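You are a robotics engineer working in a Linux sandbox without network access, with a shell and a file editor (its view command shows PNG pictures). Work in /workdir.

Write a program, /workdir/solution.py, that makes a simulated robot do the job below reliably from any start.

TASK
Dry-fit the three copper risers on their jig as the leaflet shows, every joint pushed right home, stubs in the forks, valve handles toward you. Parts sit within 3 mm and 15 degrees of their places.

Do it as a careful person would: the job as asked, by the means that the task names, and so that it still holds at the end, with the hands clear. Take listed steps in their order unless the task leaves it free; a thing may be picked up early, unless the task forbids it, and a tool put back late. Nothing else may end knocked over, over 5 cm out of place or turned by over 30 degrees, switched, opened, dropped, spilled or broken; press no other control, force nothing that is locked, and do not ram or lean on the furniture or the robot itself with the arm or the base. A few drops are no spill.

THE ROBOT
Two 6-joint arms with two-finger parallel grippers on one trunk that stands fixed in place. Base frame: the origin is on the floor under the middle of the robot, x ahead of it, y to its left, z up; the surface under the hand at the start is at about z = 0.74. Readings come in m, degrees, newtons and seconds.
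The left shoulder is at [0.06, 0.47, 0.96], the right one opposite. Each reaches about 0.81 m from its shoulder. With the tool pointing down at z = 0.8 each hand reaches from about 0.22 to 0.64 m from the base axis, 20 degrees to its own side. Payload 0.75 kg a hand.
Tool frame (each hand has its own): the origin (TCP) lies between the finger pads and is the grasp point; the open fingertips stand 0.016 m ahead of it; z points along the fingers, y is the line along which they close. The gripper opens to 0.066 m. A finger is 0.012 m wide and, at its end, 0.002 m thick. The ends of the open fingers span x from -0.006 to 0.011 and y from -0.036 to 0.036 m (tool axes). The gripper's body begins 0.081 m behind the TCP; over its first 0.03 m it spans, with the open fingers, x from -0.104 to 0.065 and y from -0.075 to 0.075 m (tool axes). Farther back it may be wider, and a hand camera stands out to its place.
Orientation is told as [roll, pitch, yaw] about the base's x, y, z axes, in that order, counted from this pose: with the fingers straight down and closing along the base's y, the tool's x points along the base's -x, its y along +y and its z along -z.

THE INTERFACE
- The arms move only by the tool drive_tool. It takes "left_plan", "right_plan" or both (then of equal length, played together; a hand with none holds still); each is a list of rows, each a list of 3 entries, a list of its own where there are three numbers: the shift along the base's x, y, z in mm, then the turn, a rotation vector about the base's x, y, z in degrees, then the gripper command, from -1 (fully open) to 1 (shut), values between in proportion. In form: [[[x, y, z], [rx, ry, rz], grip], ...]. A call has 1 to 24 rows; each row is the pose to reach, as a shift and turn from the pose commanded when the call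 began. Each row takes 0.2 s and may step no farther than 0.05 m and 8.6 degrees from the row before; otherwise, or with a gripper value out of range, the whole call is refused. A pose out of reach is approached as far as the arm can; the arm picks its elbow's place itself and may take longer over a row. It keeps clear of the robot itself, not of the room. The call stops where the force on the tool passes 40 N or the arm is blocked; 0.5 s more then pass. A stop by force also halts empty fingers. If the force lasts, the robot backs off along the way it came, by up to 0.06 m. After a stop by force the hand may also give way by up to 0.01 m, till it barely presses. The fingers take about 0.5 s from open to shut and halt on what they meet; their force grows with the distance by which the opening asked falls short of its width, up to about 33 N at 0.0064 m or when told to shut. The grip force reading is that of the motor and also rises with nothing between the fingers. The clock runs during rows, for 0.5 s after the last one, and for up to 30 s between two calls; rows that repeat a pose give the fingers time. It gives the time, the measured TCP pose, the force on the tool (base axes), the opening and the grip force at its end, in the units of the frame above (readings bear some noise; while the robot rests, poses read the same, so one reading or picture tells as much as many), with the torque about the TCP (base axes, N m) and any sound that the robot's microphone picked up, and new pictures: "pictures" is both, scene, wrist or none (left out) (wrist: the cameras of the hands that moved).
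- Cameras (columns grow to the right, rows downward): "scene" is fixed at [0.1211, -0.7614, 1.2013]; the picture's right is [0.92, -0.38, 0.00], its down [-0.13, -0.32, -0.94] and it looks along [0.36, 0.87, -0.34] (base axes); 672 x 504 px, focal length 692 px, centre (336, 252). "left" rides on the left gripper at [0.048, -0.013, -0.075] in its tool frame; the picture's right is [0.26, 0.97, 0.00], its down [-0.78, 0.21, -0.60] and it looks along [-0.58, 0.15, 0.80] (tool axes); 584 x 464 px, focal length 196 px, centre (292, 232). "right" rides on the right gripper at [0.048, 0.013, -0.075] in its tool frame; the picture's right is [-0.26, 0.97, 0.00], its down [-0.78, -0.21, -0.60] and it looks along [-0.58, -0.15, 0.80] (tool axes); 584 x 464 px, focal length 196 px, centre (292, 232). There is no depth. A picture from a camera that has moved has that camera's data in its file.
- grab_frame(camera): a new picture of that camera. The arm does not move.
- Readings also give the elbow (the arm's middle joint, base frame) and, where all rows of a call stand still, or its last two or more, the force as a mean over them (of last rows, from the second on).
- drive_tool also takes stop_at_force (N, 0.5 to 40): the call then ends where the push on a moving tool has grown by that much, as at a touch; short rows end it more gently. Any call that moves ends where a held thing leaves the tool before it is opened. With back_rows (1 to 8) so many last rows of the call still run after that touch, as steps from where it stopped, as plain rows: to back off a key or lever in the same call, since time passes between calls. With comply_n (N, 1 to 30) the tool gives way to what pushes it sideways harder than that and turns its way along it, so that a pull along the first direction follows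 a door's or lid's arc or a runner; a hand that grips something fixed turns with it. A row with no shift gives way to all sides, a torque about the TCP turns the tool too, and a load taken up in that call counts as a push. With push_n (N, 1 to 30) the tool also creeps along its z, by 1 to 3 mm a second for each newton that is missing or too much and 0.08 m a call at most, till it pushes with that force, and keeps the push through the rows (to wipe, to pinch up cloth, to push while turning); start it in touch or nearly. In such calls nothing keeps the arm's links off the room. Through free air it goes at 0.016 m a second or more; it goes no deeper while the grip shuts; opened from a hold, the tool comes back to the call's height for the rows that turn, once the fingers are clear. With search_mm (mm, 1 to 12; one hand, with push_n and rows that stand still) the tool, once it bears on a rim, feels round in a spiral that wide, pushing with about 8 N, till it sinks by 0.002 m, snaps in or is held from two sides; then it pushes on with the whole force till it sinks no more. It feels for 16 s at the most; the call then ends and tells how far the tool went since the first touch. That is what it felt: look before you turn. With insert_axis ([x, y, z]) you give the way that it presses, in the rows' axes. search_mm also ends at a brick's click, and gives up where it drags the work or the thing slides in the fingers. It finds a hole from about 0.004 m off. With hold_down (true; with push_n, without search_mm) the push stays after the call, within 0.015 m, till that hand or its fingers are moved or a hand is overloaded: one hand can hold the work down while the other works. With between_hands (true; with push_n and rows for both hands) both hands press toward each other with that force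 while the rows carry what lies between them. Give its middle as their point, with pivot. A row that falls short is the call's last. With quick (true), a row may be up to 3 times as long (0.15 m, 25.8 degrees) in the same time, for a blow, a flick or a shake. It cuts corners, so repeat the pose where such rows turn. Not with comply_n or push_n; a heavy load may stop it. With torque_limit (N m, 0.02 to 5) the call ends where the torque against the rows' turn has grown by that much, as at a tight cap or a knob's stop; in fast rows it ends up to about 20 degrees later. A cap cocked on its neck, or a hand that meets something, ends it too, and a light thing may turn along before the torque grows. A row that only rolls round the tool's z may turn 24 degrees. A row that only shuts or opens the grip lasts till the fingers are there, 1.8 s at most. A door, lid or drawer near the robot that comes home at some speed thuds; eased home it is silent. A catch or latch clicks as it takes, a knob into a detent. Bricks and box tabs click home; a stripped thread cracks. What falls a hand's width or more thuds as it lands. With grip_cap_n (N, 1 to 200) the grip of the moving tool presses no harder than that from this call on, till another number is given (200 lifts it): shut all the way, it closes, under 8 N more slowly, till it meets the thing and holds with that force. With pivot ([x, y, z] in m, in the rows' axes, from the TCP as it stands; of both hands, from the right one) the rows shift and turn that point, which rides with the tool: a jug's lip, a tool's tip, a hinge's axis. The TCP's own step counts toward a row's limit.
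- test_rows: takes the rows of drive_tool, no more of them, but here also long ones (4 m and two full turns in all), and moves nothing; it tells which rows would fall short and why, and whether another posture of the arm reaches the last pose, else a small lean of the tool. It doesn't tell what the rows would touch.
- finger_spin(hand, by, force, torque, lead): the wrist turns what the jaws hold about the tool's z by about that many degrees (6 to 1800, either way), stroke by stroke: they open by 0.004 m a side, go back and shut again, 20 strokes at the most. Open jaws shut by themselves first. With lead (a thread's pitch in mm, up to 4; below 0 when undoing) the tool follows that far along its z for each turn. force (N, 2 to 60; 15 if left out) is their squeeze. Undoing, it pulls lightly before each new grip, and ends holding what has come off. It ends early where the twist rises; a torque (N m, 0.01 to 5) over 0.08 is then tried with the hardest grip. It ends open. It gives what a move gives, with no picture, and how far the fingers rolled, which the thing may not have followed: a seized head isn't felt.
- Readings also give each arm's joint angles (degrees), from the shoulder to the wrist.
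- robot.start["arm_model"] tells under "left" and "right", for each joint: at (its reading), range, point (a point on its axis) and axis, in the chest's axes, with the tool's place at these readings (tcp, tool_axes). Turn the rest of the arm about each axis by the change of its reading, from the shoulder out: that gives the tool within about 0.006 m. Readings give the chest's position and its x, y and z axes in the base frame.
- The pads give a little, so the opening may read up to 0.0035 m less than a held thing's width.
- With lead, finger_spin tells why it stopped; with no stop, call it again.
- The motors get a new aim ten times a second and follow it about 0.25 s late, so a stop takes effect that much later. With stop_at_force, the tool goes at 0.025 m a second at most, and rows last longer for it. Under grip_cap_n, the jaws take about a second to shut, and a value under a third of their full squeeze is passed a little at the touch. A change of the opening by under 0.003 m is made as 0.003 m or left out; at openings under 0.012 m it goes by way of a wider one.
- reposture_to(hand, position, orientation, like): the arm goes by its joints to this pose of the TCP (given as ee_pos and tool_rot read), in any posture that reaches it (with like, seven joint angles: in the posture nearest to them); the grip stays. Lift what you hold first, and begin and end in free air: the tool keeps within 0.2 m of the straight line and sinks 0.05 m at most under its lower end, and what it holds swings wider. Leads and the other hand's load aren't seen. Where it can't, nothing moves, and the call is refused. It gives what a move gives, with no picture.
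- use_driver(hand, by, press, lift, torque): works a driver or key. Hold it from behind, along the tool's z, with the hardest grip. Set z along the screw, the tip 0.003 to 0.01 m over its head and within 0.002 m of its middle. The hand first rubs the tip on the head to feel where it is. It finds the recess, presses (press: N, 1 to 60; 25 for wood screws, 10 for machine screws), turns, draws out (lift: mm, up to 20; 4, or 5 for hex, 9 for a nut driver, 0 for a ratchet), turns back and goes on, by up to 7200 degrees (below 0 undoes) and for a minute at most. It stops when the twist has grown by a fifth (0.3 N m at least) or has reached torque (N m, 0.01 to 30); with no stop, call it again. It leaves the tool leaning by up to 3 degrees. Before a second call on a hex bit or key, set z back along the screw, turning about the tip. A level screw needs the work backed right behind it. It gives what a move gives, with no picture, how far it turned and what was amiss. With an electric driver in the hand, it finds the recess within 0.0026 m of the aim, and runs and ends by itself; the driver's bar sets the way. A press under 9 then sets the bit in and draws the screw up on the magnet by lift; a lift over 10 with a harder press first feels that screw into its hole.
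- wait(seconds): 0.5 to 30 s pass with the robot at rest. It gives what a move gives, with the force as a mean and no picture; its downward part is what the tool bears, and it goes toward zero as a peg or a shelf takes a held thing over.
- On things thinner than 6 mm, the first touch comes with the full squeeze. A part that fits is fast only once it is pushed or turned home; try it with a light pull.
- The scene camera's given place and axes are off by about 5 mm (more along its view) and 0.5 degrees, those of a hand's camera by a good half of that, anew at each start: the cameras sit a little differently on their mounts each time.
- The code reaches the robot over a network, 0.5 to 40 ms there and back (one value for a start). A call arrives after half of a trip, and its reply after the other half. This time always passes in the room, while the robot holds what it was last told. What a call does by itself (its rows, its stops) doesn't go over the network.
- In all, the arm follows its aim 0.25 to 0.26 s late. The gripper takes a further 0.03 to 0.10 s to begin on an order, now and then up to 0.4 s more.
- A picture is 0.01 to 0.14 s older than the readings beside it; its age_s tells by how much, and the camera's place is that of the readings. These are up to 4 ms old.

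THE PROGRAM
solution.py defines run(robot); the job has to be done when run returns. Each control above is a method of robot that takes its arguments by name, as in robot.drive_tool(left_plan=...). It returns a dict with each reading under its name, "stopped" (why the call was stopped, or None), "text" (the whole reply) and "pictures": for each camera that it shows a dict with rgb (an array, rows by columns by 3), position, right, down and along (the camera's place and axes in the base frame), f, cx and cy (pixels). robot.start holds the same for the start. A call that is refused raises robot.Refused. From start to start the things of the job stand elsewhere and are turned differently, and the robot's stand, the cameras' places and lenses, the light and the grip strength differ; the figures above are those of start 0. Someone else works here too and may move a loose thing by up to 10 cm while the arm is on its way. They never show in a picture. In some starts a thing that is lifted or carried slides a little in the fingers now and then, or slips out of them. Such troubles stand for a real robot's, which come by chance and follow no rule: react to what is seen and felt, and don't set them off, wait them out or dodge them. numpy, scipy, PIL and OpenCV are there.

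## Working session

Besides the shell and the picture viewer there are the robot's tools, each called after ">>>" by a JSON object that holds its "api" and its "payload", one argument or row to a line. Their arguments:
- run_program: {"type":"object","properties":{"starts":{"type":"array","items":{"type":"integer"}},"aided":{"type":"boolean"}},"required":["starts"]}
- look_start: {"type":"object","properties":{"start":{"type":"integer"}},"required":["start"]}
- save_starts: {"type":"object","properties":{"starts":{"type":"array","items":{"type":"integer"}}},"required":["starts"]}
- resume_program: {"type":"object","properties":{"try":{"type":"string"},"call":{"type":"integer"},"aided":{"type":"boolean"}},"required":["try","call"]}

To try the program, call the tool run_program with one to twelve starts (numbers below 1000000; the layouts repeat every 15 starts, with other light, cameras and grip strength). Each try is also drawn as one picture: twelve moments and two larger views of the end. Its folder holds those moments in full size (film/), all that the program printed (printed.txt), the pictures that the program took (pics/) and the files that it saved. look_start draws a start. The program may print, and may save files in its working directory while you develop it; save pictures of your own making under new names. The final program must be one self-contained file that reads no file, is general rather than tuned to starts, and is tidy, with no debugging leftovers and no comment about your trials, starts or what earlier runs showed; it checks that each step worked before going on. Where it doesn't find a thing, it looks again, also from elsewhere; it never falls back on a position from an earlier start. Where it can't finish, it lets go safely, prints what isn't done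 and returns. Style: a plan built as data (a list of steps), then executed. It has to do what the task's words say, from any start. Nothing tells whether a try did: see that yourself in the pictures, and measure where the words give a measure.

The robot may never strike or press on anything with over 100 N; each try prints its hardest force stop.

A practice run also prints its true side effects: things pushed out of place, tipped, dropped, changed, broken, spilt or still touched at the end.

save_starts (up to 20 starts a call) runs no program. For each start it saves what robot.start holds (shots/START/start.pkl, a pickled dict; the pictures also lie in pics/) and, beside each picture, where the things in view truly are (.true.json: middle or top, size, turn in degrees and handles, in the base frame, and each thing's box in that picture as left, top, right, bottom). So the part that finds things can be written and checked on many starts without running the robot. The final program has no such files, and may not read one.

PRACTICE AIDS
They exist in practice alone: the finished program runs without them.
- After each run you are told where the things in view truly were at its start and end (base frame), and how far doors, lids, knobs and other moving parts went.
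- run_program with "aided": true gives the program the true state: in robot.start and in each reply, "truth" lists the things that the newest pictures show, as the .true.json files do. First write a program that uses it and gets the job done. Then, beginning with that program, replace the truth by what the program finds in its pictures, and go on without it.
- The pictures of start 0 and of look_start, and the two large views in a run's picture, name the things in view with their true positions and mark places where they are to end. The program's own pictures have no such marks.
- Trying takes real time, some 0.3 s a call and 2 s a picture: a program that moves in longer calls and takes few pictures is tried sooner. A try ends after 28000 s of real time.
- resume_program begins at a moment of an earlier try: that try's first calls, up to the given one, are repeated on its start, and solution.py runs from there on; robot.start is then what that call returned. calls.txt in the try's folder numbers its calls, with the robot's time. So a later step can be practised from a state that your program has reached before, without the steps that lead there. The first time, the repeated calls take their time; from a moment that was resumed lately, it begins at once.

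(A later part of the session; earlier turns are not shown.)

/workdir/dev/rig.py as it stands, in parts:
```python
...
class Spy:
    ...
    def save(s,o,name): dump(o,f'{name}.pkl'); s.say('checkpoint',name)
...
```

```bash
cd /workdir; export OMP_NUM_THREADS=1; (timeout 200 python3 tmp/top.py 062_start118 062_start119 > tmp/o1.txt 2>&1 &  timeout 200 python3 tmp/top.py 062_start120 062_start121 > tmp/o2.txt 2>&1; wait); cat tmp/o1.txt tmp/o2.txt | cut -c1-330
timeout 100 python3 tmp/seq.py 062_start119 0.51 -0.08 0.845 1768 1800 60 4 2>&1 | tail -2; cp tmp/m.png tmp/m119.png; cat tmp/seq2.py | cut -c1-200; head -3 tmp/seq.py | cut -c1-200
```

```text
062_start118 | c-blue  [ 0.3  0.1 -0.3] [ 0  0 -2] out-0.0 | h-red   [ 0.3 -0.8 -0.1] [ 0 -1  0] out0.2 | c-arre  [-1.   0.4  0.4] [ 0 -1 -1] out0.7 | h-arre  [ 0.5 -0.9  0.3] [ 0 -1  0] out0.1
062_start119 | c-blue  [-0.1  1.  -0.1] [ 0 -1  1] out0.5 | h-red   [-0.4 -1.  -0.4] [ 0 -1  0] out-0.2 | c-arre  [-1.2  1.2  0.5] [ 0 -1  0] out0.2 | h-arre  [-2.  -0.5  0.2] [ 0 -2  0] out0.4
062_start120 | c-blue  [-0.3 -0.4 -0.3] [ 0 -1  0] out-0.1 | h-red   [-0.5 -1.1  0. ] [ 0 -1  1] out0.2 | c-arre  [ 0.  -0.1  0.2] [ 1 -1  0] out0.4 | h-arre  [-0.5  0.1 -0.1] [ 1 -1  0] out0.2
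062_start121 | c-blue  [-0.1  0.7 -1.4] [ 0  0 -1] out-1.3 | h-red   [ 0.  -0.1 -0.4] [ 0 -1  1] out0.5 | c-arre  [-0.4 -0.2  0.1] [0 0 0] out-0.0 | h-arre  [-1.1  0.2  0.4] [0 0 0] out0.5
           ~~~~~~~~~~~~~~~^^^^^^^^^^^^^^^^^^^^^^^^^^^^^^^^^^^^^^^
ValueError: need at least one array to concatenate
"seq2.py run calls...: whole pictures"
import sys,glob,cv2,numpy as np
run=sys.argv[1]; calls=[l.split() for l in open(f'/workdir/runs/{run}/calls.txt')]
G=[(int(c[0]),float(c[1])) for c in calls if c[3]=='grab_frame']
F=sorted((f for f in glob.glob(f'/workdir/runs/{run}/pics/*.png') if not f.split('/')[-1].startswith('000')),key=lambda f:int(f.split('/')[-1].split('_')[0]))
t0,t1=map(float,sys.argv[2:4]); cols=int(sys.argv[4]); out=[]
for f,(n,t) in zip(F,G):
    if t0<=t<=t1:
        im=cv2.imread(f); w=1500//cols; im=cv2.resize(im,(w,w*464//584),interpolation=cv2.INTER_AREA); cv2.putText(im,f"{t:.0f}s #{n} {f.split('_')[-1][0]}",(2,14),0,.5,(0,255,255),1); out.append(im)
while len(out)%cols: out.append(0*out[0])
cv2.imwrite('/workdir/tmp/m.png',np.vstack([np.hstack(out[i:i+cols]) for i in range(0,len(out),cols)]))
"seq.py run x y z t0 t1 [halfsize mm] [cols]: crops of the program's pictures round a point, turned upright"
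import sys,glob,json,cv2,numpy as np
run=sys.argv[1]; P=np.array(list(map(float,sys.argv[2:5])))/1e3; t0,t1=map(float,sys.argv[5:7]); H=float(sys.argv[7])/1e3 if len(sys.argv)>7 else .06
```

```bash
cd /workdir; export OMP_NUM_THREADS=1; timeout 100 python3 tmp/seq2.py 060_start116 523 580 5 | tail -1; cp tmp/m.png tmp/m116.png; timeout 100 python3 tmp/seq2.py 060_start115 660 765 6 | tail -1; cp tmp/m.png tmp/m115.png
```

```text
(no output)
```

```bash
cd /workdir; export OMP_NUM_THREADS=1; timeout 100 python3 tmp/seq.py 062_start119 510 -80 845 1740 1800 65 4 2>&1 | tail -2; cp tmp/m.png tmp/m119.png
```

```text
3
```

View /workdir/tmp/m116.png

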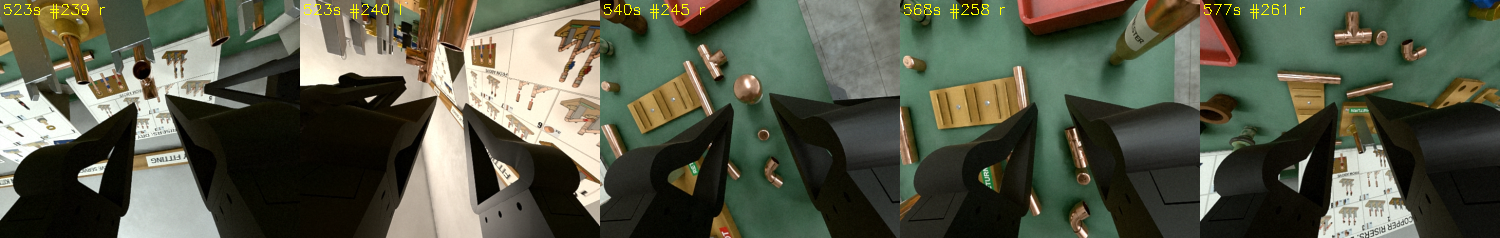

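View /workdir/tmp/m115.png

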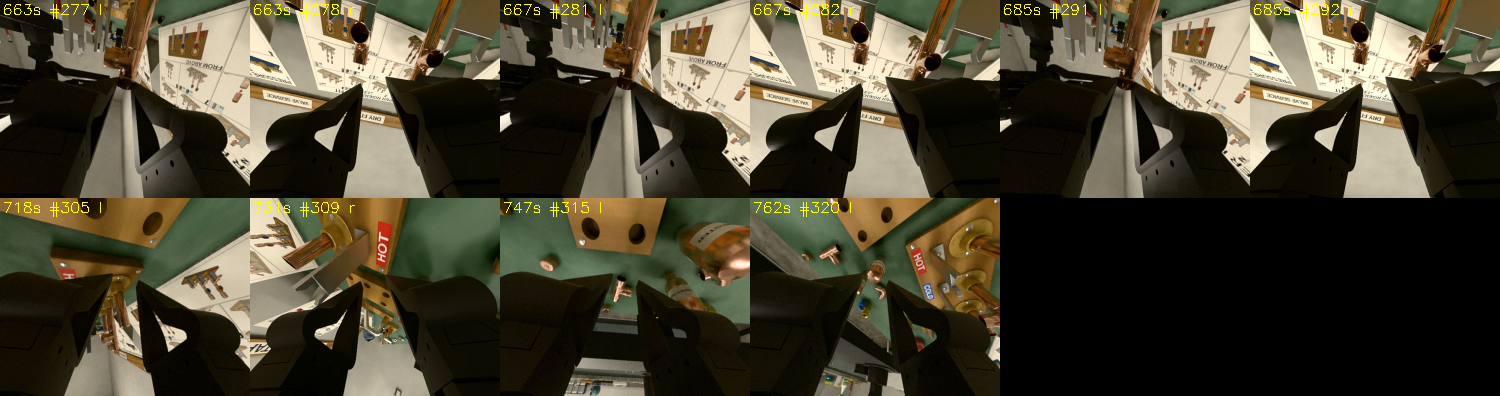

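View /workdir/tmp/m119.png

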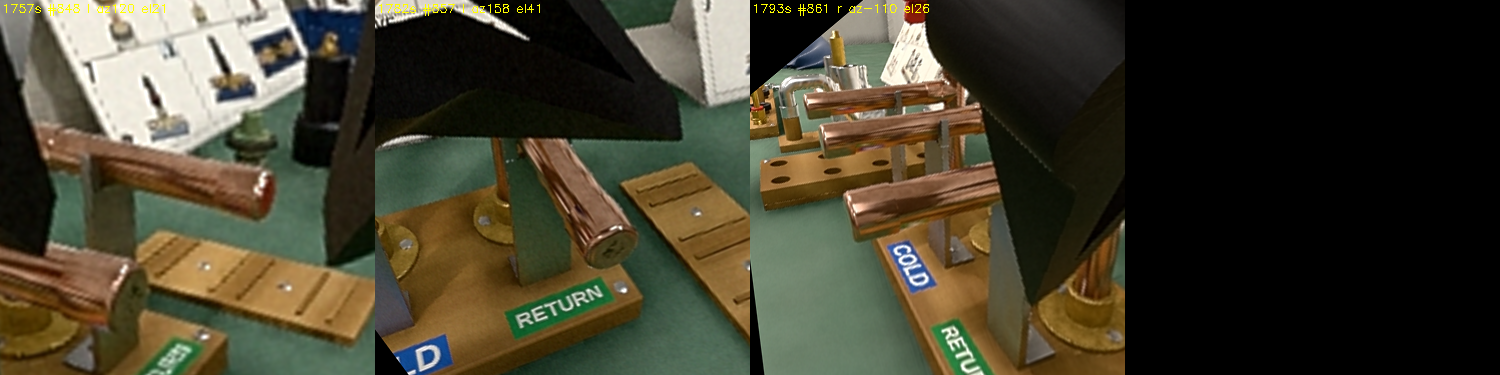

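```bash
cd /workdir; python3 -c "
from PIL import Image
import glob
c=[Image.open(sorted(glob.glob(f'runs/062_start{s}/film/*.png'))[-1]).convert('RGB') for s in range(118,122)]
w,h=c[0].size; m=Image.new('RGB',(2*w,2*h))
for k,i in enumerate(c): m.paste(i,(k%2*w,k//2*h))
m.save('tmp/m.png'); print(m.size)"; cmp solution.py tmp/final_060.py && echo same
```

```text
(1280, 800)
same
```

View /workdir/tmp/m.png

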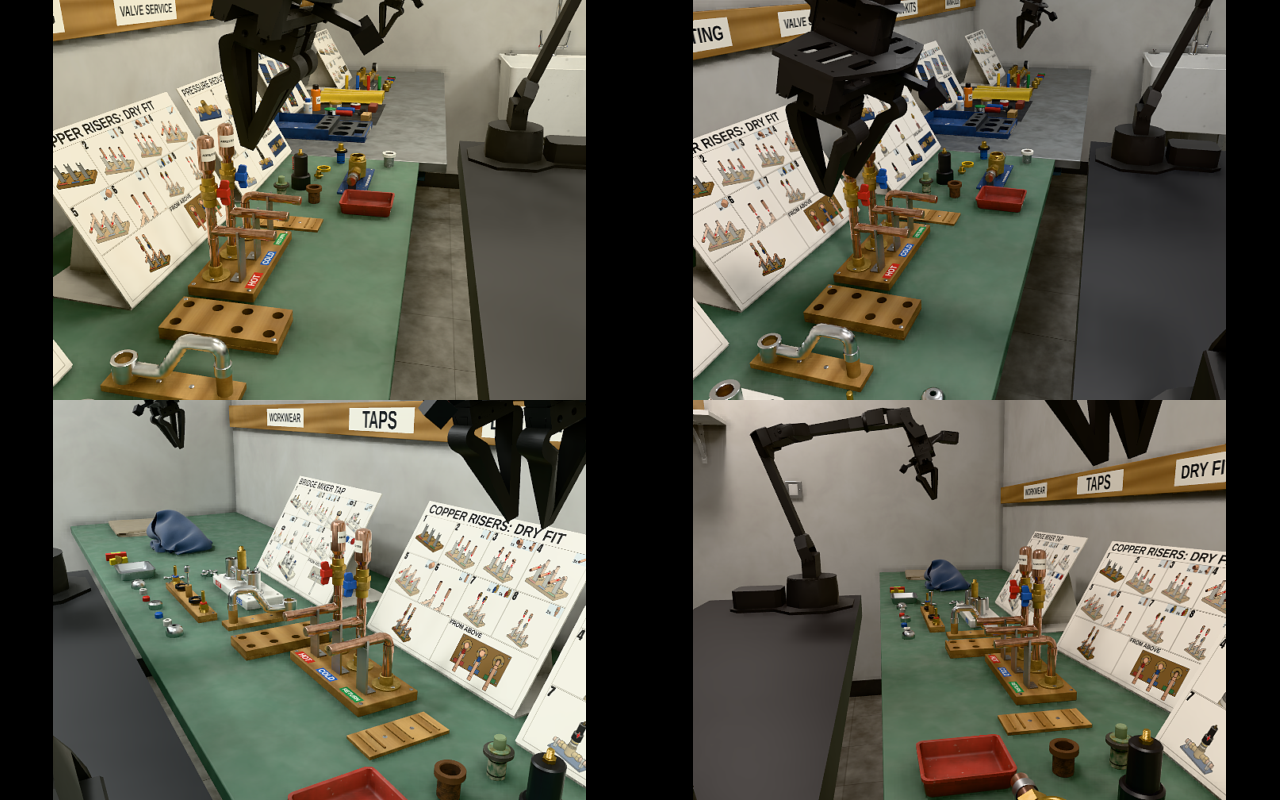

